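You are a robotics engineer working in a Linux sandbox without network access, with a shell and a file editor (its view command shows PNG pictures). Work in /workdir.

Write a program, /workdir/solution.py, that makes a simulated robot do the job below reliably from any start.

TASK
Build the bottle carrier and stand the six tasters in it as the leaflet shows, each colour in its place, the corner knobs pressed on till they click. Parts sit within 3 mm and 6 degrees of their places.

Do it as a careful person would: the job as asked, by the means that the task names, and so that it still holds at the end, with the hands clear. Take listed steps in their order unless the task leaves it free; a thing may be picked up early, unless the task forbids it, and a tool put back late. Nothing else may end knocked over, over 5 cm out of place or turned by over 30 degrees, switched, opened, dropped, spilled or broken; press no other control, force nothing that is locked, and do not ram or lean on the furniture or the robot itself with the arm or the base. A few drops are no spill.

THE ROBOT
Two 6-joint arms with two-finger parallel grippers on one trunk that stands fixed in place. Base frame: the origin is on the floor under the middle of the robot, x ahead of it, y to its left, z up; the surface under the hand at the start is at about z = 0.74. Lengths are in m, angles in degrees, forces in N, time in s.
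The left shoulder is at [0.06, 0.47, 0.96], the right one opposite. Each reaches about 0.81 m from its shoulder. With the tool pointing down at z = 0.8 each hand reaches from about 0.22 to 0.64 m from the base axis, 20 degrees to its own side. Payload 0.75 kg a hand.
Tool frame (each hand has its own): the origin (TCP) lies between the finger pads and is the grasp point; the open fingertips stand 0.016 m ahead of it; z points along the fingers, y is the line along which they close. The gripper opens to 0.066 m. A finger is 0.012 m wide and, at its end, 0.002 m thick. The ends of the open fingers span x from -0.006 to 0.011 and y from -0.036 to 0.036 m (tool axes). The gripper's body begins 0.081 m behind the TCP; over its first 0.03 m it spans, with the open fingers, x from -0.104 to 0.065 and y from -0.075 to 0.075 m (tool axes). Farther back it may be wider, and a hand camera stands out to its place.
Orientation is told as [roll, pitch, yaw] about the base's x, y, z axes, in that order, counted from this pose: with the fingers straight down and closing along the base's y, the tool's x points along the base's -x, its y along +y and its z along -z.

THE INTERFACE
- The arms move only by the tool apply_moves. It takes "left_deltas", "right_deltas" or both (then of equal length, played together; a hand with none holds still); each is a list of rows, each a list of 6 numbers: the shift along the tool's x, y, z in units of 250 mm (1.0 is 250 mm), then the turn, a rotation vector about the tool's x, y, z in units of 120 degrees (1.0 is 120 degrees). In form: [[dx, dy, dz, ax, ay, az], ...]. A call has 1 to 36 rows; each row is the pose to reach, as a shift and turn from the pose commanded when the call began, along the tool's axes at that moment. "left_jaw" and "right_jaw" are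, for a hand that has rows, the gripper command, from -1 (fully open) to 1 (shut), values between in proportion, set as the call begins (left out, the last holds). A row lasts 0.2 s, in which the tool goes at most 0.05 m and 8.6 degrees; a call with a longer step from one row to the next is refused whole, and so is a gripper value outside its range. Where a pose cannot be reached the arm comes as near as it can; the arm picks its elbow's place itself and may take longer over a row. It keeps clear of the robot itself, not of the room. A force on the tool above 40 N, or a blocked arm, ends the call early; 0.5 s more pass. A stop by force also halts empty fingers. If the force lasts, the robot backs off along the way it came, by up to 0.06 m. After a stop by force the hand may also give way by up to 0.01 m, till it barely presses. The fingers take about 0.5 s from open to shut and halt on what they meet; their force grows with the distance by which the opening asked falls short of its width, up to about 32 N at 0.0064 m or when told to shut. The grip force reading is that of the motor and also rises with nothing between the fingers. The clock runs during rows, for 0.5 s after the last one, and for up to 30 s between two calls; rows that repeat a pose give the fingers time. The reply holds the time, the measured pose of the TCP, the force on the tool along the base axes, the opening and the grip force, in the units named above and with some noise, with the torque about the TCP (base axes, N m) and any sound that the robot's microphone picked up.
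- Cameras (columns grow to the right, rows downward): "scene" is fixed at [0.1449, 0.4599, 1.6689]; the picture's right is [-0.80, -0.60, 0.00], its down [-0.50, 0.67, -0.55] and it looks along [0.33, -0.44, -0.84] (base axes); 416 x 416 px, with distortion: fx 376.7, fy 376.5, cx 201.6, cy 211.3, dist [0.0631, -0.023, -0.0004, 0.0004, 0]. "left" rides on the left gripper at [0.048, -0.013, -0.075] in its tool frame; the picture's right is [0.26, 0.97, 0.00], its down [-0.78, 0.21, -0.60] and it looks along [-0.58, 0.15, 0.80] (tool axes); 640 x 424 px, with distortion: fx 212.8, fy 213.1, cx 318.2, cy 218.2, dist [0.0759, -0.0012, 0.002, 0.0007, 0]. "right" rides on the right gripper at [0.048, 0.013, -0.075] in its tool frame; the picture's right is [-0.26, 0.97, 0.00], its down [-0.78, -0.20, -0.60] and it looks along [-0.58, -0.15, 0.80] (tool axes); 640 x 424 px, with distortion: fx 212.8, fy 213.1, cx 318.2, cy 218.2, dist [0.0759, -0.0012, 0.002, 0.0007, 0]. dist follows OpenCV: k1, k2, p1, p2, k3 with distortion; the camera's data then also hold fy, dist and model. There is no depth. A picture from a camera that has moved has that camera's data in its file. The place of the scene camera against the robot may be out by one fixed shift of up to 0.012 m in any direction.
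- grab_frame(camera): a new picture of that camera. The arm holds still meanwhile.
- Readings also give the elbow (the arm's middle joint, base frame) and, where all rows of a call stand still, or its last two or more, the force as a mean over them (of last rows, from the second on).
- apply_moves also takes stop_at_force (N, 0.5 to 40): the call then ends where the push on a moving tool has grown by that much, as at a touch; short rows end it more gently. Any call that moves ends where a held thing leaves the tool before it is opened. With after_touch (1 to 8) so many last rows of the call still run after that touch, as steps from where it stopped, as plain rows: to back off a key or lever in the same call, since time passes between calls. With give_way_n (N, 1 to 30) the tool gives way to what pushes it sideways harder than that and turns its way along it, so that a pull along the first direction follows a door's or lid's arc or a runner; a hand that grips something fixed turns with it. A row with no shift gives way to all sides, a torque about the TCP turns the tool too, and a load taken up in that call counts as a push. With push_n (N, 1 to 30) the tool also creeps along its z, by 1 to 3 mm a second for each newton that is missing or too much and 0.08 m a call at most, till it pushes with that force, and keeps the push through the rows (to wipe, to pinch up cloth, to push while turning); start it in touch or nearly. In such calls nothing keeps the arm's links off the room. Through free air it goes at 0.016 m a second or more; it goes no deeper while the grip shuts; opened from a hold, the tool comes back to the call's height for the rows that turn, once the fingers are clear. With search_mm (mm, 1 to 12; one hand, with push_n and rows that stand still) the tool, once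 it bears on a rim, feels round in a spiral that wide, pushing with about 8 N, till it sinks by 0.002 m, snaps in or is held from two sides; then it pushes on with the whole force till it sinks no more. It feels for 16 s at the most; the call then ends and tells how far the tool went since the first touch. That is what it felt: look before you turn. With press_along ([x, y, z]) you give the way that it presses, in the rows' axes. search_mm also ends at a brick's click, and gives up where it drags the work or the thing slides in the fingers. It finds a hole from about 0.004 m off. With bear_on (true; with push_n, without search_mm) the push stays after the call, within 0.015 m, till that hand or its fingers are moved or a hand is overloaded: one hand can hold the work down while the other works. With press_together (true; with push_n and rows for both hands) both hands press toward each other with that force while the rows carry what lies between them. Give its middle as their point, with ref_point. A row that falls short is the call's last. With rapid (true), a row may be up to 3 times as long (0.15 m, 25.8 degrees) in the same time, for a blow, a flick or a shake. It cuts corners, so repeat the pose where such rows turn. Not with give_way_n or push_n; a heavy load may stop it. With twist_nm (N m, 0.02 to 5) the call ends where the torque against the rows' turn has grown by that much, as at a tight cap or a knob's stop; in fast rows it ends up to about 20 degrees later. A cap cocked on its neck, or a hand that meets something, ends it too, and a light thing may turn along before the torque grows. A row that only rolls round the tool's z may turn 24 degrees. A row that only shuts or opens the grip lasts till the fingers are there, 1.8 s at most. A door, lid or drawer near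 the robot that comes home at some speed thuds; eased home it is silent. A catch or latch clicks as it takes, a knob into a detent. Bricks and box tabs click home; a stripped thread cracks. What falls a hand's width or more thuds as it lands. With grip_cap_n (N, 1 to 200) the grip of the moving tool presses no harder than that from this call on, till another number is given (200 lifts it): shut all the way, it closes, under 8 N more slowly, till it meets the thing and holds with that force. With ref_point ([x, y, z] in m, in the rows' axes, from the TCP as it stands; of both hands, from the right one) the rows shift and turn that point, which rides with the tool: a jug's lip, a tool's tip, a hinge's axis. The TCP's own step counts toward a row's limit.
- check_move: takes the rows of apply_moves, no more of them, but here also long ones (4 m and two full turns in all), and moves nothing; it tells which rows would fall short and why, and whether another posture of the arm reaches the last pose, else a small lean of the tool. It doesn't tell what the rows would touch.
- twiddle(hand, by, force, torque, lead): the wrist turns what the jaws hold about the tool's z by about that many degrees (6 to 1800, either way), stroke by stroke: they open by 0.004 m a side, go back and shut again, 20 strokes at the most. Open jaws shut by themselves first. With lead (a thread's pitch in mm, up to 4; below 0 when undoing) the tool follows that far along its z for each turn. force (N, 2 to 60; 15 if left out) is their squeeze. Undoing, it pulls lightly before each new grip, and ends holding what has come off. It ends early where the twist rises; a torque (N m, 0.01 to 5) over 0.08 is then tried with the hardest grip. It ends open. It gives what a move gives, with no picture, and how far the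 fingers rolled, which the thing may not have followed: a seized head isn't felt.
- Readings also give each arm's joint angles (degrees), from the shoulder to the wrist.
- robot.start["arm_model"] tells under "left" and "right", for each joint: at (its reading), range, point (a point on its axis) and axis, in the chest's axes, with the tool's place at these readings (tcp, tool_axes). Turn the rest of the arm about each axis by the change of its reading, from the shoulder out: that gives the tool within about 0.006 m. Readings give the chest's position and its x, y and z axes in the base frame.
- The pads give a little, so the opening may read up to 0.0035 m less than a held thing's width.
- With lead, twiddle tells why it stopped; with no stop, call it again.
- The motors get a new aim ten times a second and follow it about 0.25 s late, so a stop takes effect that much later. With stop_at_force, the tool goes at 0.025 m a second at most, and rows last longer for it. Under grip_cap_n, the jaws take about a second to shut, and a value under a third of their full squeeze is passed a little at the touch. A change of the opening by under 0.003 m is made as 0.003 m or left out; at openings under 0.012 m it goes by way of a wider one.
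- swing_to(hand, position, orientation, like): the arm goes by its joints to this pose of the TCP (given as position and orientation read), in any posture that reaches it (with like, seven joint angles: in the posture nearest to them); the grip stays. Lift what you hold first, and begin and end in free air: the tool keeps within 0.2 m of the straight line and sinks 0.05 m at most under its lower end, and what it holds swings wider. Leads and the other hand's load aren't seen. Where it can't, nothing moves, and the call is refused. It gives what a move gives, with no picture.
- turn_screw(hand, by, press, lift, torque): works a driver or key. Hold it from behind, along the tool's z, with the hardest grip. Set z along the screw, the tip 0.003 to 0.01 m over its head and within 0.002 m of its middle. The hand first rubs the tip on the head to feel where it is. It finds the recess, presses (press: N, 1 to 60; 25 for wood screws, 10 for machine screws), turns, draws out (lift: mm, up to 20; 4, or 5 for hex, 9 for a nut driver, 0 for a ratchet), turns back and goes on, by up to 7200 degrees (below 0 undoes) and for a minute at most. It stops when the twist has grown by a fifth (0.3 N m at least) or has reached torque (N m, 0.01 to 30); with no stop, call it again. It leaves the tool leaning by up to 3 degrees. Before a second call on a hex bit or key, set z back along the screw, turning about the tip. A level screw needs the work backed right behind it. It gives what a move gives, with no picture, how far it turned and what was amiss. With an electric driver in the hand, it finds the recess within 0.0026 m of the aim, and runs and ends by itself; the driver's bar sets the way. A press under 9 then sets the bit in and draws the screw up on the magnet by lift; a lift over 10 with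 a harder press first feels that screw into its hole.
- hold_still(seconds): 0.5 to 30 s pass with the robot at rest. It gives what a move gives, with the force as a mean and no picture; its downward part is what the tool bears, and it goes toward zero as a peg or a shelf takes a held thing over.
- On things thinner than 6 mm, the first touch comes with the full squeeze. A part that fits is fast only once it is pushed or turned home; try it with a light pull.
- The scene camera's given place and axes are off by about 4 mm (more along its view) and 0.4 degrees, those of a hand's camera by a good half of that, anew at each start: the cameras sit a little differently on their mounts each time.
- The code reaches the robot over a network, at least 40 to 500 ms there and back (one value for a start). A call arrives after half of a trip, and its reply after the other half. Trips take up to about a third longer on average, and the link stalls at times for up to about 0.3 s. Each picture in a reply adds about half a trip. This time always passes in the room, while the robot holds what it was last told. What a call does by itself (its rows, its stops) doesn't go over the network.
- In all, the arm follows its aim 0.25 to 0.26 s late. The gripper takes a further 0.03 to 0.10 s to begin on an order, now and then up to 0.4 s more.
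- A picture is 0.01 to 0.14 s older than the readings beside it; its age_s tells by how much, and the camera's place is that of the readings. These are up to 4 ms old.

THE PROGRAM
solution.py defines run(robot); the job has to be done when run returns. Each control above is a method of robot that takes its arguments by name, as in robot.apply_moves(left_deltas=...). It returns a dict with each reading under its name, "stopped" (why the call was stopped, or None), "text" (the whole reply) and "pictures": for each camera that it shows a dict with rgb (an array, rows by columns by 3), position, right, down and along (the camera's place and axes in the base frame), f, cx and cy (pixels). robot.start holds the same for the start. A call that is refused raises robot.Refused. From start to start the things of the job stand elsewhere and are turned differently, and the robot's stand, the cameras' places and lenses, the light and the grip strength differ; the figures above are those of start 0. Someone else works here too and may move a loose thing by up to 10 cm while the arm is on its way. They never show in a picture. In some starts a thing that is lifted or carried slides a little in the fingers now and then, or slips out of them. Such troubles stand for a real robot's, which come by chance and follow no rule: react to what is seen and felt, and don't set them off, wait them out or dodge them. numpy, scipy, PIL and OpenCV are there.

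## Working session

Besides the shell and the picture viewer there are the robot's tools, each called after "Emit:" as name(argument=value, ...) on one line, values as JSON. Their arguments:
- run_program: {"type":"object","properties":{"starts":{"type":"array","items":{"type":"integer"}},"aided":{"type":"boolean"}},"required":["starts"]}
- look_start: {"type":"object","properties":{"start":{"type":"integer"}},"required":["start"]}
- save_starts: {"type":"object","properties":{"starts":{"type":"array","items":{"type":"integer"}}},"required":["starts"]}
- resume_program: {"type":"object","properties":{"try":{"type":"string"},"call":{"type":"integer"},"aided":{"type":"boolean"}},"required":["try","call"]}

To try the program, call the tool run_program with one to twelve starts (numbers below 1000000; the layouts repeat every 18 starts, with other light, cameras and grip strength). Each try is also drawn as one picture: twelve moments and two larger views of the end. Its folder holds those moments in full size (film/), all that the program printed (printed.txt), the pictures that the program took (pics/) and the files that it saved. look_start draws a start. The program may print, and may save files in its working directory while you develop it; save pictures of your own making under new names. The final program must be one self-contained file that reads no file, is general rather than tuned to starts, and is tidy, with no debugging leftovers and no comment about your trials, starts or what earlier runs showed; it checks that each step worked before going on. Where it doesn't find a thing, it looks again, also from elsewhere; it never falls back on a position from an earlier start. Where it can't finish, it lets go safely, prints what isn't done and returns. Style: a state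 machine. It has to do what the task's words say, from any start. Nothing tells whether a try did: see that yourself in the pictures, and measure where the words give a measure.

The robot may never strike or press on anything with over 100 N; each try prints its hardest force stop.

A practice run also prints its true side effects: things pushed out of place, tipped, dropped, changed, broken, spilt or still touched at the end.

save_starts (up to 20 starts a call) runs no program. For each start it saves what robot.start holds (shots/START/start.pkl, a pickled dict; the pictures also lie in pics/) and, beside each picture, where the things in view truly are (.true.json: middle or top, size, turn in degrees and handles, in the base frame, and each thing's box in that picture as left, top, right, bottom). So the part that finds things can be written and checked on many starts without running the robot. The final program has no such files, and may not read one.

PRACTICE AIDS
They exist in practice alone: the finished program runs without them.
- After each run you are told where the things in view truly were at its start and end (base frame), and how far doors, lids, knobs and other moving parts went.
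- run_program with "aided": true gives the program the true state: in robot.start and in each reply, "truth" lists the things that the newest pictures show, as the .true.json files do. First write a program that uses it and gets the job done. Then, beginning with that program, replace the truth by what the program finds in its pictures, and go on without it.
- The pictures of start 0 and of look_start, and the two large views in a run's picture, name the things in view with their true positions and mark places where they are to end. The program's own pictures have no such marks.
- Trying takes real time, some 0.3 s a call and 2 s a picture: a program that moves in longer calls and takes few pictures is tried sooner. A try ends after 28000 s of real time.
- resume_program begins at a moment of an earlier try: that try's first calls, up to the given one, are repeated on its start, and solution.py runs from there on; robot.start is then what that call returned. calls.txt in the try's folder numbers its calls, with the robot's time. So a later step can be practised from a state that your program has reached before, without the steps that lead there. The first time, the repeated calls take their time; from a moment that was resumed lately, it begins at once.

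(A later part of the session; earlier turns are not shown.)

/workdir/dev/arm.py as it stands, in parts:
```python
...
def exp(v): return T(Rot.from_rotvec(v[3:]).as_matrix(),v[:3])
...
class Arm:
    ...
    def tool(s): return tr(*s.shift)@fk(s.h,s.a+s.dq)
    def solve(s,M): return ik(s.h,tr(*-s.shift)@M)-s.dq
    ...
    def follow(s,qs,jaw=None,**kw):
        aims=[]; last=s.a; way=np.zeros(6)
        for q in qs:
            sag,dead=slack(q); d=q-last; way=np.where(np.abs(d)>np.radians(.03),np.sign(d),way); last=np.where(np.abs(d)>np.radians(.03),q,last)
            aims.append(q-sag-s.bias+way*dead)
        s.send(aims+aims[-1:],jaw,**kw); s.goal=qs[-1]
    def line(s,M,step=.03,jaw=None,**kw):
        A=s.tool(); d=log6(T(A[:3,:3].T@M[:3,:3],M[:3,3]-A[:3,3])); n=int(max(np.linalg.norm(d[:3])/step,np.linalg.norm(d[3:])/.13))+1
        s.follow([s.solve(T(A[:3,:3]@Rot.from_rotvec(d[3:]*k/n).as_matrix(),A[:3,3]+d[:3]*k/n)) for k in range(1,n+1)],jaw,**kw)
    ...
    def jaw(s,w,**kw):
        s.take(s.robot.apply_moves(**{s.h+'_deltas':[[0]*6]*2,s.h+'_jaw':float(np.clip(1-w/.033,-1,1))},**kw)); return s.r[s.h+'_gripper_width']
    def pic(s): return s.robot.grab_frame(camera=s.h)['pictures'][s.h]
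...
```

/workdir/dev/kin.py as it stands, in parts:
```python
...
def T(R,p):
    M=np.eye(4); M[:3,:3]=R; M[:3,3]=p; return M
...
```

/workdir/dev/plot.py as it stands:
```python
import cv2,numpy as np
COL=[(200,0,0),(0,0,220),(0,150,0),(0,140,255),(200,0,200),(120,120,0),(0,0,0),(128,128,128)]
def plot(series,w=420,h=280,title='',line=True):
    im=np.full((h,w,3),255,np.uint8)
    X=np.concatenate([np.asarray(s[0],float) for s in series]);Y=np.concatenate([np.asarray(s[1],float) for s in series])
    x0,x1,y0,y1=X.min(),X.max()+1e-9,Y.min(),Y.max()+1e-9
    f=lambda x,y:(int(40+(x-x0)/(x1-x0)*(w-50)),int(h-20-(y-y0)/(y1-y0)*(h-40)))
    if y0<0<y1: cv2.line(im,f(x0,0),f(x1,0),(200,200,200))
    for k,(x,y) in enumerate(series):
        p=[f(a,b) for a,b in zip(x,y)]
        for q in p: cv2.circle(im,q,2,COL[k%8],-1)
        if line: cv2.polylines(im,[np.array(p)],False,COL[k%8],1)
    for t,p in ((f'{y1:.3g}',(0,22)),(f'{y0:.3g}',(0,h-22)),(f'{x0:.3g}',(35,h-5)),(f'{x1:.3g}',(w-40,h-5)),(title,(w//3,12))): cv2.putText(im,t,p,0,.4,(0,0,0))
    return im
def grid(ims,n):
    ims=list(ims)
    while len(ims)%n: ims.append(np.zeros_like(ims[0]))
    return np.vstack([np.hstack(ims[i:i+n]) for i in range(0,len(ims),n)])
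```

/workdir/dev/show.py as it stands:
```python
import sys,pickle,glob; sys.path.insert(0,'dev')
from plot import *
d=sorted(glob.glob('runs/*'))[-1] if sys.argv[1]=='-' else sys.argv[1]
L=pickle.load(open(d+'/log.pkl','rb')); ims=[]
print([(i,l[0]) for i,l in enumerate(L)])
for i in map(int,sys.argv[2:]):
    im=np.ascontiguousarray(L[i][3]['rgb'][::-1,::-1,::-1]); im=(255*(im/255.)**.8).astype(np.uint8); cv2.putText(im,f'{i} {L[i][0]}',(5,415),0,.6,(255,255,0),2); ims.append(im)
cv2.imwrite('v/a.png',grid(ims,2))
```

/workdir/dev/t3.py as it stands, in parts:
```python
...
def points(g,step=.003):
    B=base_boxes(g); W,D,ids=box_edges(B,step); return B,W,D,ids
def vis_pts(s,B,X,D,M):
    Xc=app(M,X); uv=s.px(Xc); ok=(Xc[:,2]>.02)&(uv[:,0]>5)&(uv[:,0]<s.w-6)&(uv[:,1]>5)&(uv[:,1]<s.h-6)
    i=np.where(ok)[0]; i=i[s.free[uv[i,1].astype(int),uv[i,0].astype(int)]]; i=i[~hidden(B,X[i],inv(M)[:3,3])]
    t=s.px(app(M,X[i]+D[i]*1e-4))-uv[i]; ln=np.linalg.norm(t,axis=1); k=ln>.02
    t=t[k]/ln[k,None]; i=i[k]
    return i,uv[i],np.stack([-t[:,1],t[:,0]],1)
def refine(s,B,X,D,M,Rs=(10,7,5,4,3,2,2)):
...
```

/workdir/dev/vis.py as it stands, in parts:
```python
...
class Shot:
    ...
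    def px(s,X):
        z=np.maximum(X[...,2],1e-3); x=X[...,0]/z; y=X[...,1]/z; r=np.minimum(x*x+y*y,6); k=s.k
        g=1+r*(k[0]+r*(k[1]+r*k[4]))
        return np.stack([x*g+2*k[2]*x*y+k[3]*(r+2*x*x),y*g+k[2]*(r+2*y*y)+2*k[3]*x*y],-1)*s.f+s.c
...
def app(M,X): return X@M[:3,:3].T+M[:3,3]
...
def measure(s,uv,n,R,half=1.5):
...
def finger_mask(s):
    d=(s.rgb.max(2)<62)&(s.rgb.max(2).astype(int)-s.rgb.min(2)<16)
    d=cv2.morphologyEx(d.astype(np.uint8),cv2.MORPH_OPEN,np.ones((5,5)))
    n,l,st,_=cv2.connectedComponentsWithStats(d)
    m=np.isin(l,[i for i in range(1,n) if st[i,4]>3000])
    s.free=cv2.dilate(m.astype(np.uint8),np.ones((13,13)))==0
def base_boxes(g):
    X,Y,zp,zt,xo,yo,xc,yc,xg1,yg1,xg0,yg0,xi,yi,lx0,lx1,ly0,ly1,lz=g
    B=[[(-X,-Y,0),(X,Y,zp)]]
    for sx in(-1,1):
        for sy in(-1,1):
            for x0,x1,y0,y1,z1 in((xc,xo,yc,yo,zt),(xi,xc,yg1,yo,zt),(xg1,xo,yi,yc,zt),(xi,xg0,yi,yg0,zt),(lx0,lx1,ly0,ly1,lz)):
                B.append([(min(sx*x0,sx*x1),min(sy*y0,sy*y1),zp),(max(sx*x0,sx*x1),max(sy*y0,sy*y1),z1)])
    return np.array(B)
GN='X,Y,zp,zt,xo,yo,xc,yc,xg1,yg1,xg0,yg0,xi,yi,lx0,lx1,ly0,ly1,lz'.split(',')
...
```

View /workdir/v/a.png

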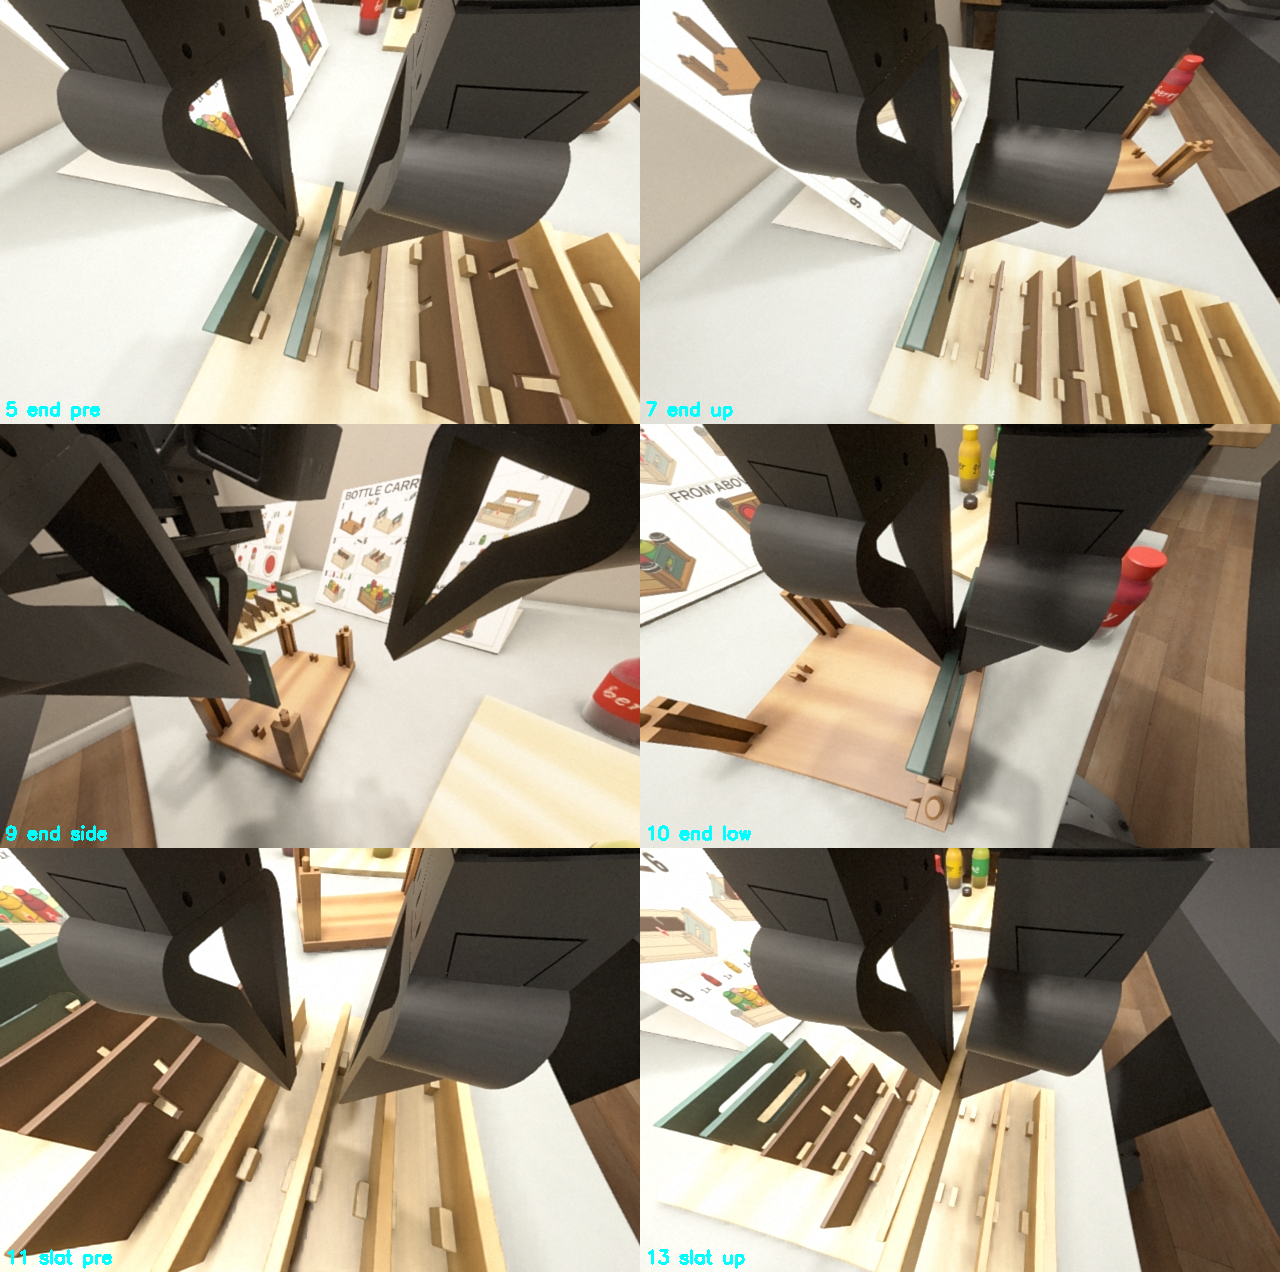

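```bash
cd /workdir
cat > dev/t9.py <<'EOF'
import sys; sys.path.insert(0,'dev')
from t3 import *
F=pickle.load(open('dev/fits.pkl','rb')); F2=pickle.load(open('dev/fits2.pkl','rb')); g0=np.load('dev/g.npy')
gam=float(sys.argv[1]); g0[-1]=.018
g=g0.copy(); I=[k for k,f in enumerate(F2) if f['q']>.72 and f['n']>200]; S=[Shot(F[k][4]) for k in I]; Ms=[F2[k]['M'] for k in I]
cam=[(F2[k]['st']>0)*2+(F2[k]['h']=='right') for k in I]; K=np.zeros((4,4))
for s in S: finger_mask(s); s.img=((s.rgb.astype(np.float32)/255)**gam*255); s.f0,s.c0,s.k0=s.f.copy(),s.c.copy(),s.k.copy()
def setk(s,k): s.f=s.f0+k[0]; s.c=s.c0+k[1:3]; s.k=s.k0+[k[3]*.01,0,0,0,0]
for it in range(7):
    B,W,D,ids=points(g,.002); pts=lambda g:(lambda B:B[ids,0]+W*(B[ids,1]-B[ids,0]))(base_boxes(g)); X=pts(g)
    dX=np.stack([(pts(g+np.eye(len(g))[k]*1e-5)-X) for k in range(len(g))]); N=len(g)
    H=np.diag([1e4]*N+[1]*16); H[0,0]=1e13; bb=np.zeros(N+16); rs=[]; oo=[]
    for k,s in enumerate(S):
        setk(s,K[cam[k]]); Ms[k],q,_=refine(s,B,X,D,Ms[k],(2,)); M=Ms[k]
        i,uv,n=vis_pts(s,B,X,D,M); R=2.5; o,gr=measure(s,uv,n,R); w=np.clip(gr/20,0,1)/(1+(o/.4)**2); Xc=app(M,X[i])
        J=np.stack([((s.px(app(exp(np.eye(6)[k]*1e-5),Xc))-uv)*n).sum(1)/1e-5 for k in range(6)],1)
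        G=np.zeros((len(i),N+16)); G[:,:N]=np.stack([((s.px(app(M,X[i]+d[i]))-uv)*n).sum(1)/1e-5 for d in dX],1)
        for j in range(4):
            setk(s,K[cam[k]]+np.eye(4)[j]*.01); G[:,N+cam[k]*4+j]=((s.px(Xc)-uv)*n).sum(1)/.01
        setk(s,K[cam[k]])
        G=G-J@np.linalg.solve(J.T@(J*w[:,None]),J.T@(G*w[:,None])); H+=G.T@(G*w[:,None]); bb+=G.T@(w*o); rs.append(q); oo.append(o[gr>20])
    d=np.linalg.solve(H,bb)*1.3; g+=d[:N]; K+=d[N:].reshape(4,4)
print(gam,np.mean(rs).round(3),'mad',np.median(np.abs(np.concatenate(oo))).round(3),' '.join(f'{n}={v*1000:.2f}' for n,v in zip(GN,g)),'\n',K.ravel())
EOF
(python3 dev/t9.py 0.5; python3 dev/t9.py 1.5) & (python3 dev/t9.py 1; python3 dev/t9.py 2.2); wait
```

```text
0.5 0.854 mad 0.222 X=93.00 Y=66.49 zp=11.61 zt=72.12 xo=90.64 yo=63.97 xc=76.10 yc=49.47 xg1=84.16 yg1=57.52 xg0=77.42 yg0=50.89 xi=70.93 yi=44.38 lx0=68.21 lx1=76.12 ly0=2.49 ly1=6.23 lz=14.33 
 [-0.85 -0.39 -0.33 -0.19 -0.74 -0.36 -0.64 -0.26 -0.75 -0.26 -0.03 -0.4  -1.49 -0.43 -0.58 -0.57]
1.0 0.875 mad 0.178 X=93.00 Y=66.47 zp=11.82 zt=72.45 xo=90.58 yo=63.98 xc=76.17 yc=49.53 xg1=84.22 yg1=57.60 xg0=77.19 yg0=50.66 xi=70.82 yi=44.25 lx0=68.08 lx1=76.13 ly0=2.35 ly1=6.41 lz=14.52 
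 [-0.59 -0.37 -0.28 -0.17 -0.66 -0.49 -0.59 -0.26 -0.59 -0.3  -0.04 -0.29 -1.05 -0.41 -0.53 -0.49]
2.2 0.806 mad 0.152 X=93.00 Y=66.45 zp=13.29 zt=73.91 xo=90.74 yo=64.16 xc=76.36 yc=49.76 xg1=84.45 yg1=57.83 xg0=77.03 yg0=50.47 xi=70.81 yi=44.19 lx0=67.88 lx1=76.49 ly0=2.20 ly1=6.64 lz=15.74 
 [-0.   -0.37 -0.03 -0.12 -0.29 -0.45 -0.34 -0.18 -0.07 -0.27 -0.05 -0.05 -0.4  -0.37 -0.54 -0.33]
1.5 0.859 mad 0.155 X=93.00 Y=66.45 zp=12.33 zt=72.98 xo=90.62 yo=64.03 xc=76.23 yc=49.62 xg1=84.29 yg1=57.68 xg0=77.08 yg0=50.55 xi=70.78 yi=44.20 lx0=68.00 lx1=76.23 ly0=2.29 ly1=6.52 lz=14.89 
 [-0.36 -0.36 -0.18 -0.16 -0.43 -0.49 -0.46 -0.2  -0.38 -0.29 -0.03 -0.2  -0.7  -0.39 -0.51 -0.4 ]
```

```bash
cd /workdir
cat dev/kin.py dev/arm.py > solution.py; cat >> solution.py <<'EOF'
def run(robot):
    np.set_printoptions(precision=2,suppress=True,linewidth=200)
    log=[]
    L=Arm(robot,'left',[.3,.3,1.0],np.radians([-0.64,0.17,-0.11,2.21,0.64,-2.31]),np.array([-.76,-1.06,-.45])/1000)
    R=Arm(robot,'right',[.3,-.3,1.0],np.radians([.29,.11,-.25,-.68,-1.47,.84]),np.array([-5.2,-.3,-1.4])/1000)
    def snap(A,tag): log.append((tag,A.h,A.r,A.pic(),A.tool(),L.tool()))
    for p,y,t in (([.30,-.27,.86],0,0),([.32,-.33,.81],0,0),([.32,-.33,.81],-50,0),([.32,-.33,.81],-100,0),([.33,-.25,.88],-100,0),([.33,-.25,.88],90,0),([.35,-.25,.90],0,0),([.44,-.23,.89],0,0),([.58,-.29,.90],0,0),([.58,-.29,.90],-90,0),([.30,-.16,.88],30,0),([.30,-.2,.88],90,-30)):
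        R.line(D(p,y,t)); snap(R,'obj')
    R.line(D([.3,-.3,1.0],0))
    L.line(D([.42,.16,.99],0)); L.jaw(.04)
    for V in (D([.35,-.07,.97],70,-62),):
        R.line(V)
        for yaw in range(-210,120,22):
            L.line(D([.42,.16,.99],yaw)); snap(R,f'carve{yaw}')
    pickle.dump(log,open('log.pkl','wb'))
EOF
```

```text
(no output)
```

Emit:
run_program(starts=[0], aided=true)

```text
start 0: the program ran to its end; ended at 172 s after 69 calls; force stops 0; side effects: none; picture: runs/010_start0/film.png
truly, at the start (base frame, m): carrier base middle [0.419, 0.043, 0.782], turned 22.0 degrees; side slat middle [0.332, 0.337, 0.765], turned -90.0 degrees; side slat middle [0.368, 0.337, 0.765], turned -90.0 degrees; side slat middle [0.404, 0.337, 0.765], turned -90.0 degrees; side slat middle [0.44, 0.337, 0.765], turned -90.0 degrees; long divider middle [0.476, 0.337, 0.772], turned -90.0 degrees; short divider middle [0.512, 0.336, 0.772], turned -90.0 degrees; short divider middle [0.548, 0.336, 0.772], turned -90.0 degrees; end board middle [0.584, 0.336, 0.78], turned -90.0 degrees; end board middle [0.62, 0.336, 0.78], turned -90.0 degrees; berry taster bottle middle [0.625, -0.239, 0.788], turned 167.0 degrees; ginger taster bottle middle [0.465, -0.302, 0.798], turned 130.0 degrees; lime taster bottle middle [0.544, -0.379, 0.798], turned 40.0 degrees; lime taster bottle middle [0.425, -0.23, 0.798], turned -108.0 degrees; ginger taster bottle middle [0.621, -0.387, 0.788], turned -149.0 degrees; berry taster bottle middle [0.286, -0.166, 0.788], turned 64.0 degrees
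truly, at the end (base frame, m): carrier base middle [0.419, 0.043, 0.782], turned 22.0 degrees; side slat middle [0.332, 0.337, 0.765], turned -90.0 degrees; side slat middle [0.368, 0.337, 0.765], turned -90.0 degrees; side slat middle [0.404, 0.337, 0.765], turned -90.0 degrees; side slat middle [0.44, 0.337, 0.765], turned -90.0 degrees; long divider middle [0.476, 0.337, 0.772], turned -90.0 degrees; short divider middle [0.512, 0.336, 0.772], turned -90.0 degrees; short divider middle [0.548, 0.336, 0.772], turned -90.0 degrees; end board middle [0.584, 0.336, 0.78], turned -90.0 degrees; end board middle [0.62, 0.336, 0.78], turned -90.0 degrees; berry taster bottle middle [0.625, -0.239, 0.788], turned 167.0 degrees; ginger taster bottle middle [0.465, -0.302, 0.798], turned 130.0 degrees; lime taster bottle middle [0.544, -0.379, 0.798], turned 40.0 degrees; lime taster bottle middle [0.425, -0.23, 0.798], turned -108.0 degrees; ginger taster bottle middle [0.621, -0.387, 0.788], turned -149.0 degrees; berry taster bottle middle [0.286, -0.166, 0.788], turned 64.0 degrees
```

```bash
cd /workdir; python3 dev/show.py - 2 7 12 16
```

```text
[(0, 'obj'), (1, 'obj'), (2, 'obj'), (3, 'obj'), (4, 'obj'), (5, 'obj'), (6, 'obj'), (7, 'obj'), (8, 'obj'), (9, 'obj'), (10, 'obj'), (11, 'obj'), (12, 'carve-210'), (13, 'carve-188'), (14, 'carve-166'), (15, 'carve-144'), (16, 'carve-122'), (17, 'carve-100'), (18, 'carve-78'), (19, 'carve-56'), (20, 'carve-34'), (21, 'carve-12'), (22, 'carve10'), (23, 'carve32'), (24, 'carve54'), (25, 'carve76'), (26, 'carve98')]
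```

View /workdir/v/a.png

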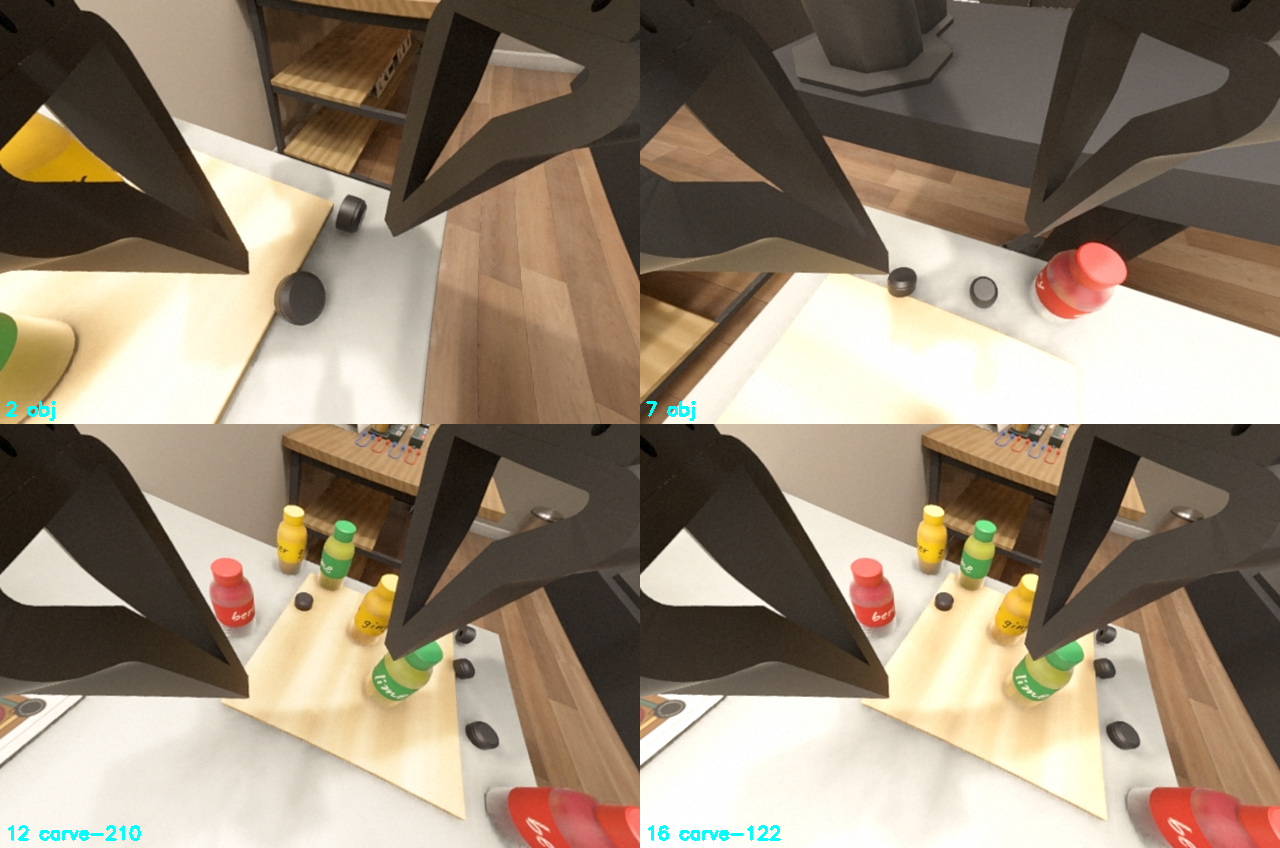

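```bash
cd /workdir
cat >> dev/arm.py <<'EOF'
def jmove(s,M):
    q=s.solve(M); n=int(np.abs(q-s.a).max()/.1)+1; s.follow([s.a+(q-s.a)*k/n for k in range(1,n+1)])
    if np.abs(s.a-q).max()>.05: print('OFF',np.degrees(s.a),np.degrees(q))
Arm.jmove=jmove
EOF
cat dev/kin.py dev/arm.py > solution.py; cat >> solution.py <<'EOF'
def run(robot):
    np.set_printoptions(precision=2,suppress=True,linewidth=200)
    log=[]
    L=Arm(robot,'left',[.3,.3,1.0],np.radians([-0.64,0.17,-0.11,2.21,0.64,-2.31]),np.array([-.76,-1.06,-.45])/1000)
    R=Arm(robot,'right',[.3,-.3,1.0],np.radians([.29,.11,-.25,-.68,-1.47,.84]),np.array([-5.2,-.3,-1.4])/1000)
    def snap(A,tag): log.append((tag,A.h,A.r,A.pic(),A.tool(),L.tool()))
    for p,y,t in (([.35,-.25,.92],0,0),([.44,-.23,.89],0,0),([.58,-.29,.90],0,0),([.58,-.29,.90],-90,0),([.40,-.2,.90],-60,0),([.30,-.16,.88],30,0),([.30,-.2,.88],90,-30),([.30,-.2,.88],110,-45)):
        R.jmove(D(p,y,t)); snap(R,'obj')
    R.jmove(D([.3,-.3,1.0],0))
    L.jmove(D([.42,.16,.99],0)); L.jaw(.04)
    for V in (D([.35,-.07,.95],70,-62),):
        R.jmove(V)
        for yaw in range(-210,110,22):
            L.jmove(D([.42,.16,.99],yaw)); snap(R,f'carve{yaw}')
    pickle.dump(log,open('log.pkl','wb'))
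EOF
```

```text
(no output)
```

Emit:
run_program(starts=[0], aided=true)

```text
start 0: the program ran to its end; ended at 95 s after 53 calls; force stops 0; side effects: none; picture: runs/011_start0/film.png
truly, at the start (base frame, m): carrier base middle [0.419, 0.043, 0.782], turned 22.0 degrees; side slat middle [0.332, 0.337, 0.765], turned -90.0 degrees; side slat middle [0.368, 0.337, 0.765], turned -90.0 degrees; side slat middle [0.404, 0.337, 0.765], turned -90.0 degrees; side slat middle [0.44, 0.337, 0.765], turned -90.0 degrees; long divider middle [0.476, 0.337, 0.772], turned -90.0 degrees; short divider middle [0.512, 0.336, 0.772], turned -90.0 degrees; short divider middle [0.548, 0.336, 0.772], turned -90.0 degrees; end board middle [0.584, 0.336, 0.78], turned -90.0 degrees; end board middle [0.62, 0.336, 0.78], turned -90.0 degrees; berry taster bottle middle [0.625, -0.239, 0.788], turned 167.0 degrees; ginger taster bottle middle [0.465, -0.302, 0.798], turned 130.0 degrees; lime taster bottle middle [0.544, -0.379, 0.798], turned 40.0 degrees; lime taster bottle middle [0.425, -0.23, 0.798], turned -108.0 degrees; ginger taster bottle middle [0.621, -0.387, 0.788], turned -149.0 degrees; berry taster bottle middle [0.286, -0.166, 0.788], turned 64.0 degrees
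truly, at the end (base frame, m): carrier base middle [0.419, 0.043, 0.782], turned 22.0 degrees; side slat middle [0.332, 0.337, 0.765], turned -90.0 degrees; side slat middle [0.368, 0.337, 0.765], turned -90.0 degrees; side slat middle [0.404, 0.337, 0.765], turned -90.0 degrees; side slat middle [0.44, 0.337, 0.765], turned -90.0 degrees; long divider middle [0.476, 0.337, 0.772], turned -90.0 degrees; short divider middle [0.512, 0.336, 0.772], turned -90.0 degrees; short divider middle [0.548, 0.336, 0.772], turned -90.0 degrees; end board middle [0.584, 0.336, 0.78], turned -90.0 degrees; end board middle [0.62, 0.336, 0.78], turned -90.0 degrees; berry taster bottle middle [0.625, -0.239, 0.788], turned 167.0 degrees; ginger taster bottle middle [0.465, -0.302, 0.798], turned 130.0 degrees; lime taster bottle middle [0.544, -0.379, 0.798], turned 40.0 degrees; lime taster bottle middle [0.425, -0.23, 0.798], turned -108.0 degrees; ginger taster bottle middle [0.621, -0.387, 0.788], turned -149.0 degrees; berry taster bottle middle [0.286, -0.166, 0.788], turned 64.0 degrees
```

```bash
cd /workdir; python3 dev/show.py - 1 7 12 16 >/dev/null
```

```text
(no output)
```

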